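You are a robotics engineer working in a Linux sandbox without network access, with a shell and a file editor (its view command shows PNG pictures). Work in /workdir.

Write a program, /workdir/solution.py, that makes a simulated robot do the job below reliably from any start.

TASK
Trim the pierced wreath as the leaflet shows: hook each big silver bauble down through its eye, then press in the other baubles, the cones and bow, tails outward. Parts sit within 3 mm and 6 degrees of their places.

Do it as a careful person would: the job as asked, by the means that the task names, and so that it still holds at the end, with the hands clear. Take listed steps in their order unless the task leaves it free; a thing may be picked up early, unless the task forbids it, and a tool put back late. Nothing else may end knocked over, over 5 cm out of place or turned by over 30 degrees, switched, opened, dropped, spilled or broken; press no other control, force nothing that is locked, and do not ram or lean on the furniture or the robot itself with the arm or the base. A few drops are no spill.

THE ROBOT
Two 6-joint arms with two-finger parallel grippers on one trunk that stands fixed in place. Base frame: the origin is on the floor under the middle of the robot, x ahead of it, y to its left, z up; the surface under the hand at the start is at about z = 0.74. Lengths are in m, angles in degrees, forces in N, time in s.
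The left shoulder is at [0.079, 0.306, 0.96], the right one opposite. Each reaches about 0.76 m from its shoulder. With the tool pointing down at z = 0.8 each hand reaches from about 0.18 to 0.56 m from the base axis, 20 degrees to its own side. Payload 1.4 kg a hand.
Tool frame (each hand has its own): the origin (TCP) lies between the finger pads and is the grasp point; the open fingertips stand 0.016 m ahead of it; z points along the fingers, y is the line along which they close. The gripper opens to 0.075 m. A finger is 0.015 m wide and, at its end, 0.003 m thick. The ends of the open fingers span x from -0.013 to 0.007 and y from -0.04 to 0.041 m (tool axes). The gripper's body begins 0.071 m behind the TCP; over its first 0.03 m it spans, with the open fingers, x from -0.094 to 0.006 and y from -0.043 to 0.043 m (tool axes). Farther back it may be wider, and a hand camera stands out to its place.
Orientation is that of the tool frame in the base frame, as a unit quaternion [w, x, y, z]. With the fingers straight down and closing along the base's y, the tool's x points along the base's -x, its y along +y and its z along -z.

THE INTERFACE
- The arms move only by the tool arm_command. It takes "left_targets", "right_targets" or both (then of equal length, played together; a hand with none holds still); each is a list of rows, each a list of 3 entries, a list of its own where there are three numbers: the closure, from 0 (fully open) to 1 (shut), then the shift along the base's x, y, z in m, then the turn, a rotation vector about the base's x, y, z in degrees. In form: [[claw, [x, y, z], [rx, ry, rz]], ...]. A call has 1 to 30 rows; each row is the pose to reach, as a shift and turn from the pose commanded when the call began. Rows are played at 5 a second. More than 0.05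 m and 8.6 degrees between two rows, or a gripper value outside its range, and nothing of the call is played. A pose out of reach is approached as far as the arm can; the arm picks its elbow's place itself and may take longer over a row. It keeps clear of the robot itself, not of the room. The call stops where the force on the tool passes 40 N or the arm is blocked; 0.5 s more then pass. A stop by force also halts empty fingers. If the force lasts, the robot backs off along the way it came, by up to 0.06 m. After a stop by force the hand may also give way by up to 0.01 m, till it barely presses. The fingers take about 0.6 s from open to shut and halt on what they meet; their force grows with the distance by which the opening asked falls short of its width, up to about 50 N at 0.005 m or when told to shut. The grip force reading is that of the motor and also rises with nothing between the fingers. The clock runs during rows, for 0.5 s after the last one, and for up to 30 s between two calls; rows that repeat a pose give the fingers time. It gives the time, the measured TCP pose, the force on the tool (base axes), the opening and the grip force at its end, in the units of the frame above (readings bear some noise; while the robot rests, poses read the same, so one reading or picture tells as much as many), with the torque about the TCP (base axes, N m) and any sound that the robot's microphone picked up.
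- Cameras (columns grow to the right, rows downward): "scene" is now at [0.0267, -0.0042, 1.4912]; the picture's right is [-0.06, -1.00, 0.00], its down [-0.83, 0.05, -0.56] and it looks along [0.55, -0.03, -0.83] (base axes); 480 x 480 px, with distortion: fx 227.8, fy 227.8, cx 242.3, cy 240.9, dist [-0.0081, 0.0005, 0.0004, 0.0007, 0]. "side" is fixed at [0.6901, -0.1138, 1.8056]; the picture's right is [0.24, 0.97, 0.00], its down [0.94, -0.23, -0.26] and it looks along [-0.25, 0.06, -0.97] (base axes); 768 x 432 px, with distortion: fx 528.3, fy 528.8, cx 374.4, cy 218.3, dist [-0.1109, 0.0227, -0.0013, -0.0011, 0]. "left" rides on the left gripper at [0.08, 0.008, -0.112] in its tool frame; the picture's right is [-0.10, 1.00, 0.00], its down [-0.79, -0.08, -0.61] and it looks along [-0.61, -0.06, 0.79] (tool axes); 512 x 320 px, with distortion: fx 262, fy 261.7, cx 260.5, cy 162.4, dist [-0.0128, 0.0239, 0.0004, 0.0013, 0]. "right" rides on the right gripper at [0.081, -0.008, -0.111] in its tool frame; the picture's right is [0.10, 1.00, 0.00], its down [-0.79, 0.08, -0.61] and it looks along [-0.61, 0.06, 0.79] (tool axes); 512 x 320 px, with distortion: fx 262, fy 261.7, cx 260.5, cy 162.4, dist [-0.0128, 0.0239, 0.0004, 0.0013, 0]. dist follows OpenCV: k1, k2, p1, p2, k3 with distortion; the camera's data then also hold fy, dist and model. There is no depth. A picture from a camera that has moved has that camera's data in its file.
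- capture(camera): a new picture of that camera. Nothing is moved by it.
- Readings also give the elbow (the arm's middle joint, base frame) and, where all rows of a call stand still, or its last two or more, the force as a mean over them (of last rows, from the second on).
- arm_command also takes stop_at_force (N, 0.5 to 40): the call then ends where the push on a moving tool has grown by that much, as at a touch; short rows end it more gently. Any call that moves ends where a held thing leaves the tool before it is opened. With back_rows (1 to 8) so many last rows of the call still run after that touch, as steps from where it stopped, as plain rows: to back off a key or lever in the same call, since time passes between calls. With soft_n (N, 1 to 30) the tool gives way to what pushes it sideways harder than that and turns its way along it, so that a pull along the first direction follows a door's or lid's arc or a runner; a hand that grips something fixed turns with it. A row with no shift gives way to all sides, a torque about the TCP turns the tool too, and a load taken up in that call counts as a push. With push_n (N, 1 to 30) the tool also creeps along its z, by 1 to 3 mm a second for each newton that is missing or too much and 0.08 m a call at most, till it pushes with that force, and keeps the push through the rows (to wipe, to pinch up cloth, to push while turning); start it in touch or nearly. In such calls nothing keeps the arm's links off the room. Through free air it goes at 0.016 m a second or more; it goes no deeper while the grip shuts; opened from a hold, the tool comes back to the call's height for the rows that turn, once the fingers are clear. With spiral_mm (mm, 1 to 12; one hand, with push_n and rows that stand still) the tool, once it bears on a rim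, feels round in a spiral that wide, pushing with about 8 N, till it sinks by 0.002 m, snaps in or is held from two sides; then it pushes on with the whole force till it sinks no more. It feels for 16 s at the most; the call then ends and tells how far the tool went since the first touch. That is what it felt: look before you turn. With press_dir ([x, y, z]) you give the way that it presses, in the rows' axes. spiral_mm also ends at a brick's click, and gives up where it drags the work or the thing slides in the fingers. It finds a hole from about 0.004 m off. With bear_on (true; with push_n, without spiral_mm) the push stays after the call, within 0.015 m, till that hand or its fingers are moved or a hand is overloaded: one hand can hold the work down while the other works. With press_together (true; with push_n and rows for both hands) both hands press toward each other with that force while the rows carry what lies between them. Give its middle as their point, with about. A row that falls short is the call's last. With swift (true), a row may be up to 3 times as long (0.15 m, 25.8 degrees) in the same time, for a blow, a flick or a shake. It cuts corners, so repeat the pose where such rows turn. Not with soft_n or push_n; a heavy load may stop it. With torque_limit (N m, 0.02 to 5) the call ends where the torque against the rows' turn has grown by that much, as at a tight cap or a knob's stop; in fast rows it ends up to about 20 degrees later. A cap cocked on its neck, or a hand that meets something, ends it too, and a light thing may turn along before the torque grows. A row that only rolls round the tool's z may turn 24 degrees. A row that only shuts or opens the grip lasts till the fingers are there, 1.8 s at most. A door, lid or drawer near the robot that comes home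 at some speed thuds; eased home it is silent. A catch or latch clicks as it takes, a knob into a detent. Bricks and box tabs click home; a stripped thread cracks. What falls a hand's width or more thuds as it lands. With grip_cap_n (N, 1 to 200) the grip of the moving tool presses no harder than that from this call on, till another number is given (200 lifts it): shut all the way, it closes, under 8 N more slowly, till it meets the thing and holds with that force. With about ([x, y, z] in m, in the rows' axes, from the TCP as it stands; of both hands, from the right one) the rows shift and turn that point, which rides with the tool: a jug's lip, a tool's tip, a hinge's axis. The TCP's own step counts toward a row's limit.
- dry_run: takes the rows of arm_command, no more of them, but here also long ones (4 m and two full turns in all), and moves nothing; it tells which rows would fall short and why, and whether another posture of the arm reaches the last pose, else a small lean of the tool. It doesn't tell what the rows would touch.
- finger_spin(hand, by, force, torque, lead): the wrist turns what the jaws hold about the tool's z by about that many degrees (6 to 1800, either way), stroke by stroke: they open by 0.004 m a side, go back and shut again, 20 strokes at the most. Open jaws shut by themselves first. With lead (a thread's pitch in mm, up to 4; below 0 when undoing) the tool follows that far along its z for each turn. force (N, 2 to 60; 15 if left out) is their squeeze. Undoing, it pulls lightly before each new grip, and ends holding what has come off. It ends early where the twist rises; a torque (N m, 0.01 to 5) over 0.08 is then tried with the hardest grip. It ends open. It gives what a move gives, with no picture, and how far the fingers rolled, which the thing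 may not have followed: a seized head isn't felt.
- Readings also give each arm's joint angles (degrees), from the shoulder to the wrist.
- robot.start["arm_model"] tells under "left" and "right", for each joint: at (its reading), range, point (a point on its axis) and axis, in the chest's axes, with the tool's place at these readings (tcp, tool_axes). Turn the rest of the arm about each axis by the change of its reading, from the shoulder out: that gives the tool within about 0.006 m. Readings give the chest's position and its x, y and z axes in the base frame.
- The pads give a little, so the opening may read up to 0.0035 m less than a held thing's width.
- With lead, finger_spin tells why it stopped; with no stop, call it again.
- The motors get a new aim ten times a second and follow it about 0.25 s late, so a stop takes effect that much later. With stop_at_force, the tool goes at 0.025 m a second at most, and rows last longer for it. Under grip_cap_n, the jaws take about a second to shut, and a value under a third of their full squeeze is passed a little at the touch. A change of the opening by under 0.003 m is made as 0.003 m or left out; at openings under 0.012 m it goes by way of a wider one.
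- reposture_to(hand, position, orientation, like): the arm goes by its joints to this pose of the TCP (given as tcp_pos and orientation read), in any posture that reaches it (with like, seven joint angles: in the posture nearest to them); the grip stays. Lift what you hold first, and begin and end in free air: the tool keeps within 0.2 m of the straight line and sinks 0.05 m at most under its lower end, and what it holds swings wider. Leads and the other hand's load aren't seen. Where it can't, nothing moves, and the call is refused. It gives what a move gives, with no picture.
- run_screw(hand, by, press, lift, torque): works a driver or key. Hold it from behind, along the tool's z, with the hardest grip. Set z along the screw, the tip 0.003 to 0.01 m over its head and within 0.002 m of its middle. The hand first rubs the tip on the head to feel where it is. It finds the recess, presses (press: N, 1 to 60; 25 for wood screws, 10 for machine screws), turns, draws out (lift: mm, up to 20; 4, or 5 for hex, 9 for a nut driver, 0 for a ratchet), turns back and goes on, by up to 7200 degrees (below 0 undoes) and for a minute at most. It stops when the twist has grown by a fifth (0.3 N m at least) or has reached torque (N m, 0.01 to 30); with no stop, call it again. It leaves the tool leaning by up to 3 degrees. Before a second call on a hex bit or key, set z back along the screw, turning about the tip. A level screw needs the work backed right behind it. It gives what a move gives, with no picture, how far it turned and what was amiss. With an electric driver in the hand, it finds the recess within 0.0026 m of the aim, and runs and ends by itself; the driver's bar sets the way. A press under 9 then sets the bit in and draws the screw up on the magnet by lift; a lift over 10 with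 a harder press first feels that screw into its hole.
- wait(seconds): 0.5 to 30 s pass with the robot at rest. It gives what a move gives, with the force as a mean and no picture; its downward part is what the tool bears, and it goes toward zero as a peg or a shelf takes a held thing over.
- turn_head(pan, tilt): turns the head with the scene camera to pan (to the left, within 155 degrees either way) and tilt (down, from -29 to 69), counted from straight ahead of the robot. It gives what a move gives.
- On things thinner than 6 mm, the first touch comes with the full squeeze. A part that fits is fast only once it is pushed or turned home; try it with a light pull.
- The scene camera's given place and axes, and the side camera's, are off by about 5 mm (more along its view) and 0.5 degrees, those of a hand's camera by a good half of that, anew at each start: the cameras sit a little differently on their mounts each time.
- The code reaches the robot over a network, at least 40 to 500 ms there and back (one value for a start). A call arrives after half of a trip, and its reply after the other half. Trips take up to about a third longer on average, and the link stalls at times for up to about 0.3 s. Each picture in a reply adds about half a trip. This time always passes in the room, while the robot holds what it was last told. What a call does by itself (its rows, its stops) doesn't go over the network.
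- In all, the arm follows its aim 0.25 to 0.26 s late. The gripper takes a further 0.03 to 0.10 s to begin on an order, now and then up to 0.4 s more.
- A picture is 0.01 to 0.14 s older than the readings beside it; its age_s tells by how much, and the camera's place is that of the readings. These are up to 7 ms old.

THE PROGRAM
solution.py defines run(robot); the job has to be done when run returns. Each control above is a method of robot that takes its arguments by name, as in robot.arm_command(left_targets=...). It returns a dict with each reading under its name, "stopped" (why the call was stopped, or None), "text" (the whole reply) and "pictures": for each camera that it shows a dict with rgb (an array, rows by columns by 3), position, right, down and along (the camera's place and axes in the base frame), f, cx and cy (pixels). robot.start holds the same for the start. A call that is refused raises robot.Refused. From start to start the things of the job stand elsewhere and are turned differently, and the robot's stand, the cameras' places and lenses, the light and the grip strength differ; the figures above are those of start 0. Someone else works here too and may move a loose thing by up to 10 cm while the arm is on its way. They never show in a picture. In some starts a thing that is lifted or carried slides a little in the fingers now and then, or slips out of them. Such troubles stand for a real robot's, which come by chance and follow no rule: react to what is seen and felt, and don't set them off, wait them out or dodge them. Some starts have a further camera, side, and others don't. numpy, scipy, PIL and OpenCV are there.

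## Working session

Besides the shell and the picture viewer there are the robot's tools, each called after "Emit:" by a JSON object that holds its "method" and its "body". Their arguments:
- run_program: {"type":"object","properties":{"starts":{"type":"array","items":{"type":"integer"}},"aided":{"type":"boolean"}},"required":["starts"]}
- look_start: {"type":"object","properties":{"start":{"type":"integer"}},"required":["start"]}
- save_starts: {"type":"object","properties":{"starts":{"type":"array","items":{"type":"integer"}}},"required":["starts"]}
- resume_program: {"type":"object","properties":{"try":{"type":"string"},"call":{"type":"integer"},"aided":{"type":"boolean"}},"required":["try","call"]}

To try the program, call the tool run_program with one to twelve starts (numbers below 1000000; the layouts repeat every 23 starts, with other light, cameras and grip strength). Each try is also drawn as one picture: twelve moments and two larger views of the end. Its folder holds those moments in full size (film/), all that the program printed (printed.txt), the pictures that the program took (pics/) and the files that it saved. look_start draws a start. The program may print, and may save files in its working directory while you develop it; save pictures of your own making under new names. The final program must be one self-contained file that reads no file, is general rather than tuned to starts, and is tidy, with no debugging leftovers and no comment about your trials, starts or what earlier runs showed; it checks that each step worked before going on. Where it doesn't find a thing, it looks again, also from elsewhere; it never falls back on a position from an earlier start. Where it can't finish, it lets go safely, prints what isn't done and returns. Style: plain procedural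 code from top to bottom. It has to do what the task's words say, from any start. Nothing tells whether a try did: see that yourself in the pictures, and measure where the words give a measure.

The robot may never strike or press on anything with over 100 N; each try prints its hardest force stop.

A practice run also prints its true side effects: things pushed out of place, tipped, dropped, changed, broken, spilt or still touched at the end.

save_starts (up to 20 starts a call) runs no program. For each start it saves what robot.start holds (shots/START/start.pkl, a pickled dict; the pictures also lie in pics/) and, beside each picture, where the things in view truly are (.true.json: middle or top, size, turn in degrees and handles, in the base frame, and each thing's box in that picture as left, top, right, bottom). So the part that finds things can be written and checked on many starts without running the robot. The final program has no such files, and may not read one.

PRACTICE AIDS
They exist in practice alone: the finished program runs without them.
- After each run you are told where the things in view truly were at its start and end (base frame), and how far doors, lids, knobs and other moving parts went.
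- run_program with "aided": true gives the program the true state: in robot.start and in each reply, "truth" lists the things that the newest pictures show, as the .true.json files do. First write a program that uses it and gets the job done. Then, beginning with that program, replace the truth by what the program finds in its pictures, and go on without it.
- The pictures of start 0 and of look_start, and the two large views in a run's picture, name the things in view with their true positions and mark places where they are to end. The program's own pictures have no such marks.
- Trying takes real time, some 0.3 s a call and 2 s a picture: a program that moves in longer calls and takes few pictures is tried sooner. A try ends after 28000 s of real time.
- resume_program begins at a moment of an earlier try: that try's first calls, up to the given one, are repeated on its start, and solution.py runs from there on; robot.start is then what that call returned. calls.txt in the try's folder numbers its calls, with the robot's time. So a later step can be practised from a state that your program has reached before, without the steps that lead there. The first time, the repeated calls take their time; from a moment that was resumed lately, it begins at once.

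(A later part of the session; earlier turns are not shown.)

Emit:
{"method": "run_program", "body": {"starts": [0,1,3,6,8,11,13,16,19,20,21,22], "aided": true}}

```text
start 0: the program ran to its end; ended at 3316 s after 1503 calls; force stops 0; side effects: none; picture: runs/037_start0/film.png
truly, at the start (base frame, m): pierced wreath middle [0.517, -0.013, 0.756], turned -90.0 degrees; big eyed bauble middle [0.408, 0.32, 0.786], turned -151.0 degrees; big eyed bauble middle [0.483, 0.318, 0.786], turned -151.0 degrees; big eyed bauble middle [0.558, 0.316, 0.786], turned -151.0 degrees; beaded wreath hook middle [0.449, 0.187, 0.744], turned 105.0 degrees; capless red bauble middle [0.376, -0.241, 0.782], turned -93.0 degrees; capless gold bauble middle [0.372, -0.312, 0.782], turned -93.0 degrees; beaded wreath hook middle [0.655, 0.193, 0.744], turned -2.0 degrees; capless red bauble middle [0.438, -0.244, 0.782], turned -93.0 degrees; capless gold bauble middle [0.477, -0.416, 0.758], turned -30.0 degrees; beaded wreath hook middle [0.314, 0.227, 0.744], turned 78.0 degrees; capless red bauble middle [0.5, -0.247, 0.782], turned -93.0 degrees; capless gold bauble middle [0.587, -0.402, 0.758], turned 52.0 degrees; stemmed pine cone middle [0.375, -0.427, 0.753], turned -61.0 degrees; stemmed pine cone middle [0.663, -0.216, 0.753], turned -175.0 degrees; velvet bow middle [0.603, -0.289, 0.77], turned -93.0 degrees
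truly, at the end (base frame, m): pierced wreath middle [0.488, -0.001, 0.756], turned -90.0 degrees; big eyed bauble middle [0.443, 0.101, 0.788], turned -65.0 degrees; big eyed bauble middle [0.442, -0.1, 0.788], turned 84.0 degrees; big eyed bauble middle [0.53, 0.004, 0.763], turned 125.0 degrees; beaded wreath hook middle [0.477, -0.106, 0.77], turned -95.0 degrees; capless red bauble middle [0.376, -0.241, 0.782], turned -93.0 degrees; capless gold bauble middle [0.372, -0.312, 0.782], turned -93.0 degrees; beaded wreath hook middle [0.421, 0.279, 0.772], turned -41.0 degrees; capless red bauble middle [0.438, -0.244, 0.782], turned -93.0 degrees; capless gold bauble middle [0.477, -0.416, 0.758], turned -30.0 degrees; beaded wreath hook middle [0.43, 0.024, 0.744], turned -118.0 degrees; capless red bauble middle [0.5, -0.247, 0.782], turned -93.0 degrees; capless gold bauble middle [0.587, -0.402, 0.758], turned 52.0 degrees; stemmed pine cone middle [0.375, -0.427, 0.753], turned -61.0 degrees; stemmed pine cone middle [0.663, -0.216, 0.753], turned -175.0 degrees; velvet bow middle [0.603, -0.289, 0.77], turned -93.0 degrees
TIME UP
t 3316 unfilled [4, 5, 6, 7, 8, 9, 10, 11, 12, 13, 14] steps [2, 13, 2, 10, 20, 12, 0, 0, 0, 0, 0, 0, 0, 0, 0]
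bad [(0, 'silver', [-2.0, -2.0, 0.0], 114, 103), (1, 'silver', [1.0, -1.0, 0.0], 115, -84), (2, 'silver', [-70.0, 2.0, -25.0], 126, 33), (4, 'hook', [-81.0, 62.0, -25.0], 90, -148), (5, 'hook', [-172.0, 34.0, -25.0], 90, -148), (6, 'red', [39.0, -194.0, -2.0], 0, -3), (7, 'red', [115.0, 136.0, -2.0], 0, -3), (8, 'red', [-153.0, 262.0, -2.0], 0, -3), (9, 'gold', [167.0, -180.0, -2.0], 0, -3), (10, 'gold', [-441.0, 46.0, -2.0], 0, -3), (11, 'gold', [-381.0, -195.0, -2.0], 0, -3), (12, 'cone', [164.0, 27.0, -27.0], 90, -85), (13, 'cone', [-190.0, -266.0, -27.0], 90, -85), (14, 'bow', [-242.0, 288.0, 1.0], 0, 87)]

start 1: the program did not end by itself; ended at 532 s after 242 calls; force stops 0; side effects: none; picture: runs/037_start1/film.png
truly, at the start (base frame, m): pierced wreath middle [0.467, 0.087, 0.756], turned -90.0 degrees; big eyed bauble middle [0.365, 0.398, 0.786], turned -148.0 degrees; big eyed bauble middle [0.44, 0.399, 0.786], turned -148.0 degrees; big eyed bauble middle [0.515, 0.401, 0.786], turned -148.0 degrees; beaded wreath hook middle [0.263, 0.188, 0.744], turned 53.0 degrees; capless red bauble middle [0.392, -0.299, 0.759], turned 92.0 degrees; capless gold bauble middle [0.677, -0.237, 0.758], turned -15.0 degrees; beaded wreath hook middle [0.302, 0.304, 0.744], turned 29.0 degrees; capless red bauble middle [0.475, -0.116, 0.764], turned 87.0 degrees; capless gold bauble middle [0.392, -0.238, 0.782], turned -90.0 degrees; beaded wreath hook middle [0.617, 0.364, 0.744], turned 111.0 degrees; capless red bauble middle [0.285, -0.315, 0.758], turned 83.0 degrees; capless gold bauble middle [0.559, -0.315, 0.758], turned -61.0 degrees; stemmed pine cone middle [0.342, -0.127, 0.777], turned 101.0 degrees; stemmed pine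 cone middle [0.461, -0.31, 0.753], turned 90.0 degrees; velvet bow middle [0.56, -0.202, 0.77], turned -90.0 degrees
truly, at the end (base frame, m): pierced wreath middle [0.467, 0.087, 0.756], turned -90.0 degrees; big eyed bauble middle [0.421, -0.014, 0.788], turned 70.0 degrees; big eyed bauble middle [0.422, 0.189, 0.788], turned 107.0 degrees; big eyed bauble middle [0.578, 0.081, 0.788], turned -177.0 degrees; beaded wreath hook middle [0.263, 0.188, 0.744], turned 53.0 degrees; capless red bauble middle [0.392, -0.299, 0.759], turned 92.0 degrees; capless gold bauble middle [0.677, -0.237, 0.758], turned -15.0 degrees; beaded wreath hook middle [0.302, 0.304, 0.744], turned 29.0 degrees; capless red bauble middle [0.475, -0.116, 0.764], turned 87.0 degrees; capless gold bauble middle [0.392, -0.238, 0.782], turned -90.0 degrees; beaded wreath hook middle [0.617, 0.364, 0.744], turned 111.0 degrees; capless red bauble middle [0.285, -0.315, 0.758], turned 83.0 degrees; capless gold bauble middle [0.559, -0.315, 0.758], turned -61.0 degrees; stemmed pine cone middle [0.342, -0.127, 0.777], turned 101.0 degrees; stemmed pine cone middle [0.461, -0.31, 0.753], turned 90.0 degrees; velvet bow middle [0.56, -0.202, 0.77], turned -90.0 degrees

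start 3: the program ran to its end; ended at 3336 s after 1507 calls; force stops 0; side effects: wr large1 on the floor; wr large2 on the floor; picture: runs/037_start3/film.png
truly, at the start (base frame, m): pierced wreath middle [0.53, 0.004, 0.756], turned -2.0 degrees; big eyed bauble middle [0.396, 0.31, 0.786], turned -149.0 degrees; big eyed bauble middle [0.471, 0.31, 0.786], turned -149.0 degrees; big eyed bauble middle [0.546, 0.31, 0.786], turned -149.0 degrees; beaded wreath hook middle [0.338, 0.222, 0.744], turned 32.0 degrees; capless red bauble middle [0.38, -0.266, 0.782], turned -90.0 degrees; capless gold bauble middle [0.38, -0.338, 0.782], turned -90.0 degrees; beaded wreath hook middle [0.322, 0.115, 0.744], turned -25.0 degrees; capless red bauble middle [0.503, -0.469, 0.758], turned 110.0 degrees; capless gold bauble middle [0.624, -0.488, 0.758], turned 84.0 degrees; beaded wreath hook middle [0.652, 0.234, 0.744], turned 62.0 degrees; capless red bauble middle [0.445, -0.166, 0.758], turned 35.0 degrees; capless gold bauble middle [0.733, -0.242, 0.763], turned 66.0 degrees; stemmed pine cone middle [0.346, -0.205, 0.753], turned -76.0 degrees; stemmed pine cone middle [0.723, -0.284, 0.753], turned 93.0 degrees; velvet bow middle [0.374, -0.447, 0.754], turned -24.0 degrees
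truly, at the end (base frame, m): pierced wreath middle [0.539, 0.183, 0.777], turned -10.0 degrees; big eyed bauble middle [0.434, 0.151, 0.808], turned 177.0 degrees; big eyed bauble middle [-1.09, 3.64, 0.023], turned 23.0 degrees; big eyed bauble middle [0.125, 0.295, 0.023], turned -56.0 degrees; beaded wreath hook middle [0.419, 0.18, 0.797], turned 61.0 degrees; capless red bauble middle [0.38, -0.266, 0.782], turned -90.0 degrees; capless gold bauble middle [0.38, -0.338, 0.782], turned -90.0 degrees; beaded wreath hook middle [0.637, 0.21, 0.795], turned -21.0 degrees; capless red bauble middle [0.503, -0.469, 0.758], turned 110.0 degrees; capless gold bauble middle [0.624, -0.488, 0.758], turned 84.0 degrees; beaded wreath hook middle [0.324, 0.071, 0.744], turned -32.0 degrees; capless red bauble middle [0.445, -0.166, 0.758], turned 35.0 degrees; capless gold bauble middle [0.731, -0.219, 0.758], turned -60.0 degrees; stemmed pine cone middle [0.346, -0.205, 0.753], turned -76.0 degrees; stemmed pine cone middle [0.723, -0.284, 0.753], turned 93.0 degrees; velvet bow middle [0.374, -0.447, 0.754], turned -24.0 degrees
TIME UP
t 3335 unfilled [3, 5, 6, 7, 8, 9, 10, 11, 12, 13, 14] steps [11, 2, 2, 18, 2, 12, 0, 0, 0, 0, 0, 0, 0, 0, 0]
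bad [(0, 'silver', [-173.0, -99.0, 20.0], 104, 116), (1, 'silver', [-1.0, 5.0, 20.0], 104, 78), (2, 'silver', [-173.0, 82.0, 20.0], 104, 5), (3, 'hook', [-23.0, 51.0, 26.0], 98, -131), (4, 'hook', [5.0, 13.0, 28.0], 8, -49), (5, 'hook', [-97.0, -102.0, 26.0], 98, -131), (6, 'red', [-425.0, -181.0, -26.0], 57, 45), (7, 'red', [169.0, -228.0, -26.0], 57, 45), (8, 'red', [204.0, 175.0, -26.0], 57, 45), (9, 'gold', [63.0, -410.0, -26.0], 57, -50), (10, 'gold', [-443.0, 298.0, -26.0], 57, -50), (11, 'gold', [-557.0, -15.0, -26.0], 57, -50), (12, 'cone', [-130.0, -502.0, -27.0], 90, 103), (13, 'cone', [-247.0, 412.0, -27.0], 90, -66), (14, 'bow', [522.0, -53.0, -15.0], 26, 76)]

start 6: the program ran to its end; ended at 3319 s after 1356 calls; force stops 0; side effects: none; picture: runs/037_start6/film.png
truly, at the start (base frame, m): pierced wreath middle [0.5, 0.079, 0.756], turned -91.0 degrees; big eyed bauble middle [0.376, 0.426, 0.786], turned -150.0 degrees; big eyed bauble middle [0.451, 0.425, 0.786], turned -150.0 degrees; big eyed bauble middle [0.526, 0.425, 0.786], turned -150.0 degrees; beaded wreath hook middle [0.482, 0.29, 0.744], turned 57.0 degrees; capless red bauble middle [0.321, -0.199, 0.758], turned 100.0 degrees; capless gold bauble middle [0.389, -0.328, 0.758], turned 160.0 degrees; beaded wreath hook middle [0.77, 0.396, 0.744], turned -135.0 degrees; capless red bauble middle [0.442, -0.167, 0.782], turned -90.0 degrees; capless gold bauble middle [0.442, -0.239, 0.782], turned -90.0 degrees; beaded wreath hook middle [0.35, 0.288, 0.744], turned 124.0 degrees; capless red bauble middle [0.449, -0.321, 0.758], turned -179.0 degrees; capless gold bauble middle [0.504, -0.239, 0.782], turned -90.0 degrees; stemmed pine cone middle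 [0.571, -0.327, 0.753], turned 108.0 degrees; stemmed pine cone middle [0.548, -0.103, 0.753], turned 0.0 degrees; velvet bow middle [0.725, -0.179, 0.754], turned -27.0 degrees
truly, at the end (base frame, m): pierced wreath middle [0.495, 0.082, 0.756], turned -90.0 degrees; big eyed bauble middle [0.45, 0.183, 0.788], turned 111.0 degrees; big eyed bauble middle [0.45, -0.019, 0.788], turned 76.0 degrees; big eyed bauble middle [0.606, 0.075, 0.788], turned 180.0 degrees; beaded wreath hook middle [0.528, -0.002, 0.792], turned -37.0 degrees; capless red bauble middle [0.321, -0.199, 0.758], turned 100.0 degrees; capless gold bauble middle [0.389, -0.328, 0.758], turned 160.0 degrees; beaded wreath hook middle [0.709, 0.417, 0.744], turned -164.0 degrees; capless red bauble middle [0.442, -0.167, 0.782], turned -90.0 degrees; capless gold bauble middle [0.442, -0.239, 0.782], turned -90.0 degrees; beaded wreath hook middle [0.485, 0.197, 0.769], turned -97.0 degrees; capless red bauble middle [0.449, -0.321, 0.758], turned -179.0 degrees; capless gold bauble middle [0.504, -0.239, 0.782], turned -90.0 degrees; stemmed pine cone middle [0.571, -0.327, 0.753], turned 108.0 degrees; stemmed pine cone middle [0.548, -0.103, 0.753], turned 10.0 degrees; velvet bow middle [0.725, -0.179, 0.754], turned -27.0 degrees
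TIME UP
t 3318 unfilled [3, 5, 6, 7, 8, 9, 10, 11, 12, 13, 14] steps [2, 5, 6, 20, 11, 14, 0, 0, 0, 0, 0, 0, 0, 0, 0]
bad [(0, 'silver', [-0.0, 0.0, 0.0], 118, 95), (1, 'silver', [-0.0, -0.0, 0.0], 116, 92), (2, 'silver', [0.0, -1.0, 0.0], 114, 88), (3, 'hook', [-29.0, 39.0, 23.0], 180, -67), (5, 'hook', [-105.0, -92.0, 23.0], 180, -67), (6, 'red', [-12.0, -234.0, -2.0], 0, 0), (7, 'red', [71.0, 177.0, -2.0], 0, 0), (8, 'red', [-207.0, 236.0, -2.0], 0, 0), (9, 'gold', [203.0, -60.0, -2.0], 0, 0), (10, 'gold', [-423.0, -78.0, -2.0], 0, 0), (11, 'gold', [-282.0, -273.0, -2.0], 0, 0), (12, 'cone', [71.0, -58.0, -27.0], 92, 100), (13, 'cone', [-234.0, -149.0, -27.0], 92, 100), (14, 'bow', [-357.0, 261.0, -15.0], 26, 153)]

start 8: the program ran to its end; ended at 3311 s after 1696 calls; force stops 0; side effects: wr red0 on the floor; wr gold0 on the floor; wr large1 on the floor; wr gold2 on the floor; bt long was pushed out of place; picture: runs/037_start8/film.png
truly, at the start (base frame, m): pierced wreath middle [0.517, 0.037, 0.756], turned -90.0 degrees; big eyed bauble middle [0.396, 0.36, 0.786], turned -149.0 degrees; big eyed bauble middle [0.471, 0.36, 0.786], turned -149.0 degrees; big eyed bauble middle [0.546, 0.36, 0.786], turned -149.0 degrees; beaded wreath hook middle [0.674, 0.254, 0.744], turned -96.0 degrees; capless red bauble middle [0.38, -0.216, 0.782], turned -90.0 degrees; capless gold bauble middle [0.379, -0.348, 0.76], turned 40.0 degrees; beaded wreath hook middle [0.357, 0.241, 0.744], turned 67.0 degrees; capless red bauble middle [0.689, -0.247, 0.758], turned 93.0 degrees; capless gold bauble middle [0.442, -0.288, 0.782], turned -90.0 degrees; beaded wreath hook middle [0.332, 0.327, 0.744], turned -23.0 degrees; capless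 red bauble middle [0.529, -0.358, 0.758], turned -163.0 degrees; capless gold bauble middle [0.452, -0.379, 0.758], turned -91.0 degrees; stemmed pine cone middle [0.605, -0.165, 0.753], turned -104.0 degrees; stemmed pine cone middle [0.644, -0.395, 0.753], turned 145.0 degrees; velvet bow middle [0.61, -0.252, 0.77], turned -90.0 degrees
truly, at the end (base frame, m): pierced wreath middle [0.419, 0.078, 0.775], turned -146.0 degrees; big eyed bauble middle [0.286, 0.013, 0.805], turned 89.0 degrees; big eyed bauble middle [0.842, 0.129, 0.023], turned -64.0 degrees; big eyed bauble middle [0.519, 0.17, 0.814], turned 128.0 degrees; beaded wreath hook middle [0.498, 0.147, 0.792], turned 144.0 degrees; capless gold bauble middle [-0.016, -0.258, 0.019], turned 125.0 degrees; beaded wreath hook middle [0.323, 0.026, 0.782], turned -165.0 degrees; capless red bauble middle [0.413, -0.031, 0.812], turned -178.0 degrees; capless gold bauble middle [0.651, 0.018, 0.758], turned -142.0 degrees; beaded wreath hook middle [0.332, 0.327, 0.744], turned -23.0 degrees; capless red bauble middle [0.362, -0.123, 0.758], turned -103.0 degrees; capless gold bauble middle [0.429, -1.163, 0.018], turned 38.0 degrees; stemmed pine cone middle [0.691, -0.032, 0.753], turned -118.0 degrees; stemmed pine cone middle [0.673, -0.321, 0.755], turned 137.0 degrees; velvet bow middle [0.664, -0.141, 0.77], turned -83.0 degrees; short fir bough middle [0.455, -0.604, 0.757], turned 0.0 degrees
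TIME UP
t 3311 unfilled [2, 5, 6, 7, 8, 9, 10, 11, 12, 13, 14] steps [7, 12, 23, 3, 2, 0, 12, 1, 0, 0, 0, 0, 0, 0, 0]
bad [(0, 'silver', [28.0, 44.0, 17.0], 104, 164), (1, 'silver', [17.0, -38.0, 26.0], 127, 165), (2, 'silver', [-112.0, -156.0, 17.0], 104, 53), (3, 'hook', [3.0, 0.0, 13.0], 8, -139), (4, 'hook', [-10.0, 5.0, 23.0], 8, 170), (5, 'hook', [-112.0, 102.0, 23.0], 8, 170), (6, 'red', [-3.0, -4.0, 28.0], 8, -32), (7, 'red', [-147.0, 103.0, 28.0], 8, -32), (8, 'red', [-221.0, 6.0, 28.0], 8, -32), (9, 'gold', [-228.0, 209.0, -26.0], 58, 4), (10, 'gold', [82.0, -141.0, -26.0], 58, 4), (11, 'gold', [125.0, 33.0, -26.0], 58, 4), (12, 'cone', [-114.0, 293.0, -27.0], 90, 28), (13, 'cone', [161.0, -107.0, -27.0], 90, 28), (14, 'bow', [-446.0, -81.0, 1.0], 0, 153)]

start 11: the program did not end by itself; ended at 331 s after 130 calls; force stops 0; side effects: none; picture: runs/037_start11/film.png
truly, at the start (base frame, m): pierced wreath middle [0.514, 0.002, 0.756], turned -88.0 degrees; big eyed bauble middle [0.384, 0.325, 0.786], turned -147.0 degrees; big eyed bauble middle [0.459, 0.328, 0.786], turned -147.0 degrees; big eyed bauble middle [0.534, 0.33, 0.786], turned -147.0 degrees; beaded wreath hook middle [0.353, 0.197, 0.744], turned -92.0 degrees; capless red bauble middle [0.376, -0.253, 0.782], turned -89.0 degrees; capless gold bauble middle [0.366, -0.415, 0.758], turned 109.0 degrees; beaded wreath hook middle [0.425, 0.187, 0.744], turned -168.0 degrees; capless red bauble middle [0.756, -0.25, 0.758], turned -175.0 degrees; capless gold bauble middle [0.462, -0.423, 0.758], turned -12.0 degrees; beaded wreath hook middle [0.742, 0.335, 0.744], turned -61.0 degrees; capless red bauble middle [0.661, -0.379, 0.758], turned -2.0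 degrees; capless gold bauble middle [0.501, -0.324, 0.782], turned -89.0 degrees; stemmed pine cone middle [0.541, -0.432, 0.753], turned 102.0 degrees; stemmed pine cone middle [0.741, -0.303, 0.753], turned -45.0 degrees; velvet bow middle [0.606, -0.287, 0.77], turned -89.0 degrees
truly, at the end (base frame, m): pierced wreath middle [0.514, 0.002, 0.756], turned -88.0 degrees; big eyed bauble middle [0.384, 0.325, 0.786], turned -147.0 degrees; big eyed bauble middle [0.459, 0.328, 0.786], turned -147.0 degrees; big eyed bauble middle [0.534, 0.33, 0.786], turned -147.0 degrees; beaded wreath hook middle [0.353, 0.197, 0.744], turned -92.0 degrees; capless red bauble middle [0.376, -0.253, 0.782], turned -89.0 degrees; capless gold bauble middle [0.366, -0.415, 0.758], turned 109.0 degrees; beaded wreath hook middle [0.425, 0.187, 0.744], turned -168.0 degrees; capless red bauble middle [0.756, -0.25, 0.758], turned -175.0 degrees; capless gold bauble middle [0.462, -0.423, 0.758], turned -12.0 degrees; beaded wreath hook middle [0.742, 0.335, 0.744], turned -61.0 degrees; capless red bauble middle [0.661, -0.379, 0.758], turned -2.0 degrees; capless gold bauble middle [0.501, -0.324, 0.782], turned -89.0 degrees; stemmed pine cone middle [0.541, -0.432, 0.753], turned 102.0 degrees; stemmed pine cone middle [0.741, -0.303, 0.753], turned -45.0 degrees; velvet bow middle [0.606, -0.287, 0.77], turned -89.0 degrees

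start 13: the program ran to its end; ended at 3331 s after 1560 calls; force stops 0; side effects: none; picture: runs/037_start13/film.png
truly, at the start (base frame, m): pierced wreath middle [0.367, -0.063, 0.756], turned -90.0 degrees; big eyed bauble middle [0.246, 0.26, 0.786], turned -149.0 degrees; big eyed bauble middle [0.321, 0.26, 0.786], turned -149.0 degrees; big eyed bauble middle [0.396, 0.26, 0.786], turned -149.0 degrees; beaded wreath hook middle [0.307, 0.127, 0.744], turned -107.0 degrees; capless red bauble middle [0.195, -0.204, 0.758], turned 20.0 degrees; capless gold bauble middle [0.492, -0.46, 0.758], turned -122.0 degrees; beaded wreath hook middle [0.177, -0.077, 0.744], turned -1.0 degrees; capless red bauble middle [0.374, -0.464, 0.758], turned 2.0 degrees; capless gold bauble middle [0.275, -0.513, 0.758], turned -152.0 degrees; beaded wreath hook middle [0.563, 0.237, 0.744], turned 61.0 degrees; capless red bauble middle [0.354, -0.316, 0.782], turned -90.0 degrees; capless gold bauble middle [0.433, -0.466, 0.758], turned -83.0 degrees; stemmed pine cone middle [0.183, -0.397, 0.753], turned 156.0 degrees; stemmed pine cone middle [0.429, -0.262, 0.753], turned -82.0 degrees; velvet bow middle [0.554, -0.323, 0.754], turned -141.0 degrees
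truly, at the end (base frame, m): pierced wreath middle [0.391, -0.059, 0.756], turned -89.0 degrees; big eyed bauble middle [0.343, 0.043, 0.788], turned 117.0 degrees; big eyed bauble middle [0.348, -0.16, 0.788], turned 78.0 degrees; big eyed bauble middle [0.501, -0.063, 0.788], turned -167.0 degrees; beaded wreath hook middle [0.474, -0.194, 0.775], turned 33.0 degrees; capless red bauble middle [0.195, -0.204, 0.758], turned 20.0 degrees; capless gold bauble middle [0.492, -0.46, 0.758], turned -122.0 degrees; beaded wreath hook middle [0.177, -0.077, 0.744], turned -1.0 degrees; capless red bauble middle [0.374, -0.464, 0.758], turned 2.0 degrees; capless gold bauble middle [0.275, -0.513, 0.758], turned -152.0 degrees; beaded wreath hook middle [0.378, 0.056, 0.769], turned -92.0 degrees; capless red bauble middle [0.484, -0.121, 0.784], turned 150.0 degrees; capless gold bauble middle [0.433, -0.466, 0.758], turned -83.0 degrees; stemmed pine cone middle [0.183, -0.397, 0.753], turned 156.0 degrees; stemmed pine cone middle [0.429, -0.262, 0.753], turned -82.0 degrees; velvet bow middle [0.554, -0.323, 0.754], turned -141.0 degrees
TIME UP
t 3331 unfilled [3, 5, 6, 7, 8, 9, 10, 11, 12, 13, 14] steps [4, 2, 3, 20, 9, 20, 1, 0, 0, 0, 0, 0, 0, 0, 0]
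bad [(0, 'silver', [-1.0, 0.0, 0.0], 116, 96), (1, 'silver', [2.0, -0.0, 0.0], 117, 97), (2, 'silver', [-1.0, 0.0, 0.0], 115, 100), (3, 'hook', [15.0, 95.0, 6.0], 109, 2), (5, 'hook', [-108.0, 112.0, 0.0], 0, -123), (7, 'red', [132.0, 6.0, -26.0], 58, 109), (8, 'red', [-224.0, 1.0, -0.0], 0, -121), (9, 'gold', [294.0, -54.0, -26.0], 58, 6), (10, 'gold', [-485.0, -179.0, -26.0], 58, -33), (11, 'gold', [-256.0, -388.0, -26.0], 58, -33), (12, 'cone', [77.0, -84.0, -27.0], 90, 7), (13, 'cone', [-260.0, -144.0, -27.0], 90, 7), (14, 'bow', [-286.0, 267.0, -15.0], 26, 38)]

start 16: the program did not end by itself; ended at 424 s after 200 calls; force stops 0; side effects: wr large2 is still touched; picture: runs/037_start16/film.png
truly, at the start (base frame, m): pierced wreath middle [0.373, -0.015, 0.756], turned -3.0 degrees; big eyed bauble middle [0.301, 0.325, 0.786], turned -149.0 degrees; big eyed bauble middle [0.376, 0.325, 0.786], turned -149.0 degrees; big eyed bauble middle [0.451, 0.325, 0.786], turned -149.0 degrees; beaded wreath hook middle [0.215, 0.288, 0.744], turned 72.0 degrees; capless red bauble middle [0.28, -0.266, 0.782], turned -90.0 degrees; capless gold bauble middle [0.28, -0.338, 0.782], turned -90.0 degrees; beaded wreath hook middle [0.578, 0.282, 0.744], turned -16.0 degrees; capless red bauble middle [0.603, -0.356, 0.758], turned 31.0 degrees; capless gold bauble middle [0.312, -0.205, 0.758], turned 129.0 degrees; beaded wreath hook middle [0.503, 0.191, 0.744], turned -111.0 degrees; capless red bauble middle [0.386, -0.412, 0.758], turned 63.0 degrees; capless gold bauble middle [0.489, -0.395, 0.758], turned 146.0 degrees; stemmed pine cone middle [0.292, -0.392, 0.753], turned 81.0 degrees; stemmed pine cone middle [0.275,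 -0.435, 0.753], turned -101.0 degrees; velvet bow middle [0.51, -0.302, 0.77], turned -90.0 degrees
truly, at the end (base frame, m): pierced wreath middle [0.373, -0.015, 0.756], turned -3.0 degrees; big eyed bauble middle [0.301, 0.325, 0.786], turned -149.0 degrees; big eyed bauble middle [0.376, 0.325, 0.786], turned -149.0 degrees; big eyed bauble middle [0.469, -0.072, 0.806], turned 158.0 degrees; beaded wreath hook middle [0.215, 0.288, 0.744], turned 72.0 degrees; capless red bauble middle [0.28, -0.266, 0.782], turned -90.0 degrees; capless gold bauble middle [0.28, -0.338, 0.782], turned -90.0 degrees; beaded wreath hook middle [0.578, 0.282, 0.744], turned -16.0 degrees; capless red bauble middle [0.603, -0.356, 0.758], turned 31.0 degrees; capless gold bauble middle [0.312, -0.205, 0.758], turned 129.0 degrees; beaded wreath hook middle [0.503, 0.191, 0.744], turned -111.0 degrees; capless red bauble middle [0.386, -0.412, 0.758], turned 63.0 degrees; capless gold bauble middle [0.489, -0.395, 0.758], turned 146.0 degrees; stemmed pine cone middle [0.292, -0.392, 0.753], turned 81.0 degrees; stemmed pine cone middle [0.275, -0.435, 0.753], turned -101.0 degrees; velvet bow middle [0.51, -0.302, 0.77], turned -90.0 degrees

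start 19: the program did not end by itself; ended at 783 s after 378 calls; force stops 0; side effects: none; picture: runs/037_start19/film.png
truly, at the start (base frame, m): pierced wreath middle [0.517, 0.087, 0.756], turned -90.0 degrees; big eyed bauble middle [0.396, 0.41, 0.786], turned -149.0 degrees; big eyed bauble middle [0.471, 0.41, 0.786], turned -149.0 degrees; big eyed bauble middle [0.546, 0.41, 0.786], turned -149.0 degrees; beaded wreath hook middle [0.329, 0.429, 0.744], turned -20.0 degrees; capless red bauble middle [0.394, -0.135, 0.782], turned -90.0 degrees; capless gold bauble middle [0.394, -0.207, 0.782], turned -90.0 degrees; beaded wreath hook middle [0.383, 0.289, 0.744], turned 77.0 degrees; capless red bauble middle [0.456, -0.135, 0.782], turned -90.0 degrees; capless gold bauble middle [0.44, -0.383, 0.758], turned 45.0 degrees; beaded wreath hook middle [0.625, 0.302, 0.744], turned -161.0 degrees; capless red bauble middle [0.572, -0.327, 0.758], turned 18.0 degrees; capless gold bauble middle [0.387, -0.267, 0.758], turned -175.0 degrees; stemmed pine cone middle [0.734, -0.299, 0.753], turned -1.0 degrees; stemmed pine cone middle [0.574, -0.208, 0.778], turned -90.0 degrees; velvet bow middle [0.708, -0.206, 0.758], turned -172.0 degrees
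truly, at the end (base frame, m): pierced wreath middle [0.516, 0.087, 0.756], turned -90.0 degrees; big eyed bauble middle [0.471, 0.188, 0.788], turned 107.0 degrees; big eyed bauble middle [0.47, -0.014, 0.788], turned 71.0 degrees; big eyed bauble middle [0.627, 0.08, 0.788], turned -179.0 degrees; beaded wreath hook middle [0.329, 0.429, 0.744], turned -20.0 degrees; capless red bauble middle [0.394, -0.135, 0.782], turned -90.0 degrees; capless gold bauble middle [0.394, -0.207, 0.782], turned -90.0 degrees; beaded wreath hook middle [0.437, 0.127, 0.774], turned -89.0 degrees; capless red bauble middle [0.456, -0.135, 0.782], turned -90.0 degrees; capless gold bauble middle [0.44, -0.383, 0.758], turned 45.0 degrees; beaded wreath hook middle [0.625, 0.302, 0.744], turned -161.0 degrees; capless red bauble middle [0.572, -0.327, 0.758], turned 18.0 degrees; capless gold bauble middle [0.387, -0.267, 0.758], turned -175.0 degrees; stemmed pine cone middle [0.734, -0.299, 0.753], turned -1.0 degrees; stemmed pine cone middle [0.574, -0.208, 0.778], turned -90.0 degrees; velvet bow middle [0.708, -0.206, 0.758], turned -172.0 degrees

start 20: the program ran to its end; ended at 3338 s after 1485 calls; force stops 0; side effects: wr hook1 on the floor; picture: runs/037_start20/film.png
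truly, at the start (base frame, m): pierced wreath middle [0.417, 0.087, 0.756], turned -90.0 degrees; big eyed bauble middle [0.336, 0.412, 0.786], turned -143.0 degrees; big eyed bauble middle [0.411, 0.42, 0.786], turned -143.0 degrees; big eyed bauble middle [0.485, 0.428, 0.786], turned -143.0 degrees; beaded wreath hook middle [0.256, 0.331, 0.744], turned 16.0 degrees; capless red bauble middle [0.28, -0.166, 0.782], turned -90.0 degrees; capless gold bauble middle [0.381, -0.309, 0.758], turned -50.0 degrees; beaded wreath hook middle [0.268, 0.285, 0.744], turned 81.0 degrees; capless red bauble middle [0.342, -0.166, 0.782], turned -90.0 degrees; capless gold bauble middle [0.342, -0.238, 0.782], turned -90.0 degrees; beaded wreath hook middle [0.504, 0.328, 0.764], turned 35.0 degrees; capless red bauble middle [0.492, -0.084, 0.766], turned 85.0 degrees; capless gold bauble middle [0.262, -0.299, 0.758], turned 57.0 degrees; stemmed pine cone middle [0.387, -0.111, 0.753], turned 70.0 degrees; stemmed pine cone middle [0.494, -0.343, 0.753], turned -109.0 degrees; velvet bow middle [0.599, -0.191, 0.754], turned 21.0 degrees
truly, at the end (base frame, m): pierced wreath middle [0.507, -0.157, 0.778], turned -38.0 degrees; big eyed bauble middle [0.805, -0.276, 0.763], turned 15.0 degrees; big eyed bauble middle [0.401, -0.126, 0.814], turned 174.0 degrees; big eyed bauble middle [0.353, 0.057, 0.763], turned 115.0 degrees; beaded wreath hook middle [0.335, 0.094, 0.744], turned 13.0 degrees; capless red bauble middle [0.403, -0.187, 0.819], turned -98.0 degrees; capless gold bauble middle [0.372, -0.336, 0.758], turned -91.0 degrees; beaded wreath hook middle [0.192, -0.481, 0.004], turned -172.0 degrees; capless red bauble middle [0.501, -0.264, 0.821],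 turned -128.0 degrees; capless gold bauble middle [0.61, -0.202, 0.804], turned -127.0 degrees; beaded wreath hook middle [0.409, -0.093, 0.791], turned -33.0 degrees; capless red bauble middle [0.615, -0.122, 0.793], turned -18.0 degrees; capless gold bauble middle [0.438, -0.067, 0.8], turned -90.0 degrees; stemmed pine cone middle [0.39, -0.133, 0.753], turned 68.0 degrees; stemmed pine cone middle [0.494, -0.343, 0.753], turned -109.0 degrees; velvet bow middle [0.649, -0.278, 0.758], turned 90.0 degrees
TIME UP
t 3337 unfilled [3, 5, 11, 12, 13, 14] steps [2, 2, 3, 20, 2, 20, 4, 1, 1, 1, 2, 0, 0, 0, 0]
bad [(0, 'silver', [-181.0, -93.0, 26.0], 125, 141), (1, 'silver', [-1.0, -5.0, 26.0], 125, 103), (2, 'silver', [-165.0, 88.0, 26.0], 125, 30), (3, 'hook', [-220.0, -36.0, 22.0], 9, -115), (4, 'hook', [2.0, -0.0, 22.0], 9, -115), (5, 'hook', [-106.0, 113.0, 22.0], 9, -115), (6, 'red', [2.0, 2.0, 9.0], 9, 20), (7, 'red', [-5.0, 1.0, 37.0], 9, -90), (8, 'red', [-4.0, -4.0, 35.0], 9, -60), (9, 'gold', [0.0, 4.0, 20.0], 9, -89), (10, 'gold', [1.0, -4.0, 16.0], 9, -52), (11, 'gold', [-28.0, 76.0, 16.0], 9, -52), (12, 'cone', [-111.0, -186.0, -27.0], 90, -71), (13, 'cone', [-54.0, 104.0, -27.0], 90, 106), (14, 'bow', [-119.0, 186.0, -11.0], 39, -142)]

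start 21: the program ran to its end; ended at 3307 s after 1730 calls; force stops 0; side effects: wr hook2 on the floor; picture: runs/037_start21/film.png
truly, at the start (base frame, m): pierced wreath middle [0.517, -0.063, 0.756], turned -90.0 degrees; big eyed bauble middle [0.396, 0.26, 0.786], turned -149.0 degrees; big eyed bauble middle [0.471, 0.26, 0.786], turned -149.0 degrees; big eyed bauble middle [0.546, 0.26, 0.786], turned -149.0 degrees; beaded wreath hook middle [0.422, 0.143, 0.744], turned 88.0 degrees; capless red bauble middle [0.472, -0.479, 0.758], turned 160.0 degrees; capless gold bauble middle [0.454, -0.4, 0.782], turned 141.0 degrees; beaded wreath hook middle [0.634, 0.23, 0.744], turned 136.0 degrees; capless red bauble middle [0.455, -0.328, 0.782], turned -91.0 degrees; capless gold bauble middle [0.393, -0.327, 0.782], turned -84.0 degrees; beaded wreath hook middle [0.34, 0.162, 0.744], turned 34.0 degrees; capless red bauble middle [0.701, -0.332, 0.758], turned -56.0 degrees; capless gold bauble middle [0.574, -0.476, 0.758], turned -96.0 degrees; stemmed pine cone middle [0.384, -0.502, 0.753], turned 75.0 degrees; stemmed pine cone middle [0.534, -0.257, 0.753], turned 65.0 degrees; velvet bow middle [0.701, -0.435, 0.754], turned -94.0 degrees
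truly, at the end (base frame, m): pierced wreath middle [0.438, -0.013, 0.756], turned 6.0 degrees; big eyed bauble middle [0.34, -0.07, 0.796], turned -62.0 degrees; big eyed bauble middle [0.531, -0.035, 0.795], turned 157.0 degrees; big eyed bauble middle [0.452, 0.02, 0.763], turned 133.0 degrees; beaded wreath hook middle [0.392, -0.059, 0.744], turned -30.0 degrees; capless red bauble middle [0.472, -0.479, 0.758], turned 160.0 degrees; capless gold bauble middle [0.456, -0.4, 0.782], turned 141.0 degrees; beaded wreath hook middle [0.414, -0.213, 0.744], turned 173.0 degrees; capless red bauble middle [0.457, -0.328, 0.782], turned -91.0 degrees; capless gold bauble middle [0.395, -0.327, 0.782], turned -83.0 degrees; beaded wreath hook middle [-0.125, -0.593, 0.004], turned -130.0 degrees; capless red bauble middle [0.701, -0.332, 0.758], turned -56.0 degrees; capless gold bauble middle [0.574, -0.476, 0.758], turned -96.0 degrees; stemmed pine cone middle [0.384, -0.502, 0.753], turned 75.0 degrees; stemmed pine cone middle [0.53, -0.257, 0.753], turned 66.0 degrees; velvet bow middle [0.701, -0.435, 0.754], turned -94.0 degrees
TIME UP
t 3307 unfilled [3, 4, 5, 6, 7, 8, 9, 10, 11, 12, 13, 14] steps [2, 2, 6, 16, 12, 12, 0, 0, 0, 0, 0, 0, 0, 0, 0]
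bad [(0, 'silver', [-16.0, 7.0, 7.0], 112, 80), (1, 'silver', [2.0, -0.0, 8.0], 66, -177), (2, 'silver', [-77.0, -21.0, -25.0], 124, -55), (3, 'hook', [-150.0, -56.0, -25.0], 90, -156), (4, 'hook', [-59.0, 41.0, -25.0], 90, -156), (5, 'hook', [-150.0, 55.0, -25.0], 90, -156), (6, 'red', [-378.0, -170.0, -2.0], 0, -97), (7, 'red', [142.0, -188.0, -2.0], 0, -97), (8, 'red', [157.0, 165.0, -2.0], 0, -97), (9, 'gold', [-252.0, -284.0, -2.0], 0, -89), (10, 'gold', [-105.0, 317.0, -2.0], 0, -89), (11, 'gold', [-327.0, 233.0, -2.0], 0, -89), (12, 'cone', [-197.0, -247.0, -27.0], 90, 60), (13, 'cone', [-309.0, 170.0, -27.0], 90, 60), (14, 'bow', [320.0, 217.0, -15.0], 26, -10)]

start 22: the program ran to its end; ended at 3331 s after 1635 calls; force stops 2, the hardest at 73 N; side effects: none; picture: runs/037_start22/film.png
truly, at the start (base frame, m): pierced wreath middle [0.456, 0.05, 0.756], turned 96.0 degrees; big eyed bauble middle [0.346, 0.36, 0.786], turned -149.0 degrees; big eyed bauble middle [0.421, 0.36, 0.786], turned -149.0 degrees; big eyed bauble middle [0.496, 0.36, 0.786], turned -149.0 degrees; beaded wreath hook middle [0.616, 0.3, 0.744], turned 40.0 degrees; capless red bauble middle [0.283, -0.34, 0.758], turned -66.0 degrees; capless gold bauble middle [0.675, -0.231, 0.758], turned -9.0 degrees; beaded wreath hook middle [0.486, 0.234, 0.744], turned 94.0 degrees; capless red bauble middle [0.392, -0.216, 0.782], turned -90.0 degrees; capless gold bauble middle [0.494, -0.388, 0.758], turned -155.0 degrees; beaded wreath hook middle [0.483, 0.435, 0.744], turned 175.0 degrees; capless red bauble middle [0.454, -0.216, 0.782], turned -90.0 degrees; capless gold bauble middle [0.358, -0.355, 0.758], turned 124.0 degrees; stemmed pine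 cone middle [0.431, -0.362, 0.753], turned -133.0 degrees; stemmed pine cone middle [0.325, -0.162, 0.753], turned 81.0 degrees; velvet bow middle [0.56, -0.252, 0.77], turned -90.0 degrees
truly, at the end (base frame, m): pierced wreath middle [0.556, 0.402, 0.779], turned 24.0 degrees; big eyed bauble middle [0.509, 0.455, 0.825], turned -156.0 degrees; big eyed bauble middle [0.486, 0.314, 0.809], turned -89.0 degrees; big eyed bauble middle [0.613, 0.171, 0.763], turned 75.0 degrees; beaded wreath hook middle [0.458, 0.333, 0.794], turned 99.0 degrees; capless red bauble middle [0.283, -0.34, 0.758], turned -66.0 degrees; capless gold bauble middle [0.675, -0.231, 0.758], turned -9.0 degrees; beaded wreath hook middle [0.378, -0.131, 0.744], turned -92.0 degrees; capless red bauble middle [0.446, 0.023, 0.766], turned 115.0 degrees; capless gold bauble middle [0.494, -0.388, 0.758], turned -155.0 degrees; beaded wreath hook middle [0.488, 0.497, 0.815], turned 3.0 degrees; capless red bauble middle [0.33, -0.098, 0.766], turned -152.0 degrees; capless gold bauble middle [0.358, -0.355, 0.758], turned 124.0 degrees; stemmed pine cone middle [0.431, -0.362, 0.753], turned -133.0 degrees; stemmed pine cone middle [0.325, -0.162, 0.753], turned 81.0 degrees; velvet bow middle [0.564, -0.253, 0.77], turned -91.0 degrees
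TIME UP
t 3331 unfilled [3, 6, 7, 8, 9, 10, 11, 12, 13, 14] steps [2, 3, 3, 20, 4, 3, 12, 3, 0, 0, 0, 0, 0, 0, 0]
bad [(0, 'silver', [-162.0, 41.0, 37.0], 88, 109), (1, 'silver', [2.0, 6.0, 21.0], 98, 138), (2, 'silver', [-46.0, 22.0, 37.0], 88, -2), (3, 'hook', [-148.0, 102.0, 46.0], 10, -141), (4, 'hook', [5.0, 13.0, 25.0], 9, -45), (5, 'hook', [-4.0, -3.0, 46.0], 10, -141), (6, 'red', [-505.0, 35.0, -18.0], 0, 91), (7, 'red', [-4.0, -380.0, -18.0], 0, 91), (8, 'red', [280.0, -43.0, -18.0], 0, 91), (9, 'gold', [-392.0, -580.0, -26.0], 58, -33), (10, 'gold', [-102.0, 644.0, -26.0], 58, -33), (11, 'gold', [-552.0, 470.0, -26.0], 58, -33), (12, 'cone', [-712.0, -107.0, -27.0], 90, 57), (13, 'cone', [12.0, 597.0, -27.0], 90, 57), (14, 'bow', [474.0, -259.0, 1.0], 0, -25)]
```

```bash
cd /workdir; free -m; cat /sys/fs/cgroup/memory.max /sys/fs/cgroup/memory.events 2>/dev/null; for s in 1 11 16 19; do echo "== $s"; tail -3 runs/037_start$s/log.txt | cut -c1-200; cat runs/037_start$s/printed.txt | tail -3; tail -2 runs/037_start$s/calls.txt | cut -c1-150; done; cat runs/037_start*/log.txt | grep -v "^ \|^STEP\|^VERD\|^Not done" | cut -c1-90 | sort | uniq -c | sort -rn | head -40
```

```text
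               total        used        free      shared  buff/cache   available
Mem:            3984         359        2931          13         932        3625
Swap:              0           0           0
== 1
STEP place 3 n 238 t 521
  examine hook [276.01 177.76 744.64] z [ 0.8  -0.6   0.01] [93. 35. 15.] [99. 36. 17.] ('TRUE', [0.263, 0.188, 0.744], 53.0, 90)
  off [-181.28  197.4   -40.51  -77.44   87.57 -114.51] False False
241 531.5 s arm_command
242 531.6 s capture
== 11
STEP place 0 n 126 t 322
  examine silver [465.9  320.41 789.38] z [-0.01 -0.01  1.  ] [117.  23.  27.] [133.  24.  29.] ('TRUE', [0.459, 0.328, 0.786], -147.0, 114)
  off [  2.68 418.65  -2.03  -0.21  -1.26 140.27] False False
129 330.6 s arm_command
130 330.9 s capture
== 16
  plan cost 3.05 rounds 2 edges 119551 legs [('L', 57, 14, 0, 1.0), ('R', 57, 3, -1, 1.0), ('R', 57, 3, 0, 1.0)]
no free way for the right arm
STEP place 0 n 200 t 424
199 421.0 s wait
200 424.0 s wait
== 19
  candidate hook [621.09 318.32 743.64] 0.85 1 False
  candidate hook [621.15 318.34 743.63] 0.80 1 False
  candidate hook [603.14 313.71 760.88] 0.37 1 True
377 782.9 s arm_command
378 782.9 s capture
     82 no free way for the right arm
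     30 the hook part is not where it was
     30 no free way for the left arm
     26 the wreath is not where it was
     21 there is no way to bring the hook part to its place
     17 the hook part was not gripped as planned
     15 there is no way to move the hook part
     15 the hook part is not seen in the fingers
     15 the hook part does not go in
     11 there is no way to move the silver part
      8 the right arm stopped: stopped in row 5 (right hand): the arm was blocked; the commanded p
      8 the right arm does not reach
      6 the silver part is not where it was
      5 the left arm stopped: row 1 (row 1: the arm would meet the robot's body; short by 0.018 m 
      4 there is no way to bring the silver part to its place
      4 the left arm cannot go straight on
      3 the right arm stopped: stopped in row 4 (right hand): the arm was blocked; the commanded p
      3 the red part is not where it was
      2 the silver bauble's eye is not over the hole
      2 the red part is not seen in the fingers
      2 the left arm stopped: stopped in row 6 (left hand): the held thing left the tool; the comm
      2 the left arm stopped: stopped in row 6 (left hand): the force on the tool passed its limit
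      2 the left arm stopped: row 1 (row 1: the arm would meet the robot's body; short by 0.019 m 
      2 the left arm stopped: row 1 (row 1: the arm would meet the robot's body; short by 0.014 m 
      2 the left arm stopped: row 1 (row 1: the arm would meet the robot's body; short by 0.011 m 
      2 the left arm refused a move: row 1 steps farther than a row can; nothing moved
      2 the left arm has no place to look from
      2 the hook part cannot be looked at
      1 there is no better spot for the hook part
      1 the wreath is not made out
      1 the silver part was not gripped as planned
      1 the right arm stopped: stopped in row 8 (right hand): the held thing left the tool; the co
      1 the right arm stopped: stopped in row 8 (right hand): the arm was blocked; the commanded p
      1 the right arm stopped: stopped in row 6 (right hand): the arm was blocked; the commanded p
      1 the right arm stopped: stopped in row 4 (right hand): the held thing left the tool; the co
      1 the right arm stopped: stopped in row 3 (right hand): the arm was blocked (hand on somethi
      1 the right arm stopped: row 18 (row 18: joint 4 at its end (1 is at the shoulder); short by
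      1 the right arm stopped: row 16 (row 16: joint 4 at its end (1 is at the shoulder); short by
      1 the right arm cannot go straight on
      1 the left arm stopped: stopped in row 4 (left hand): the arm was blocked (hand on something
```

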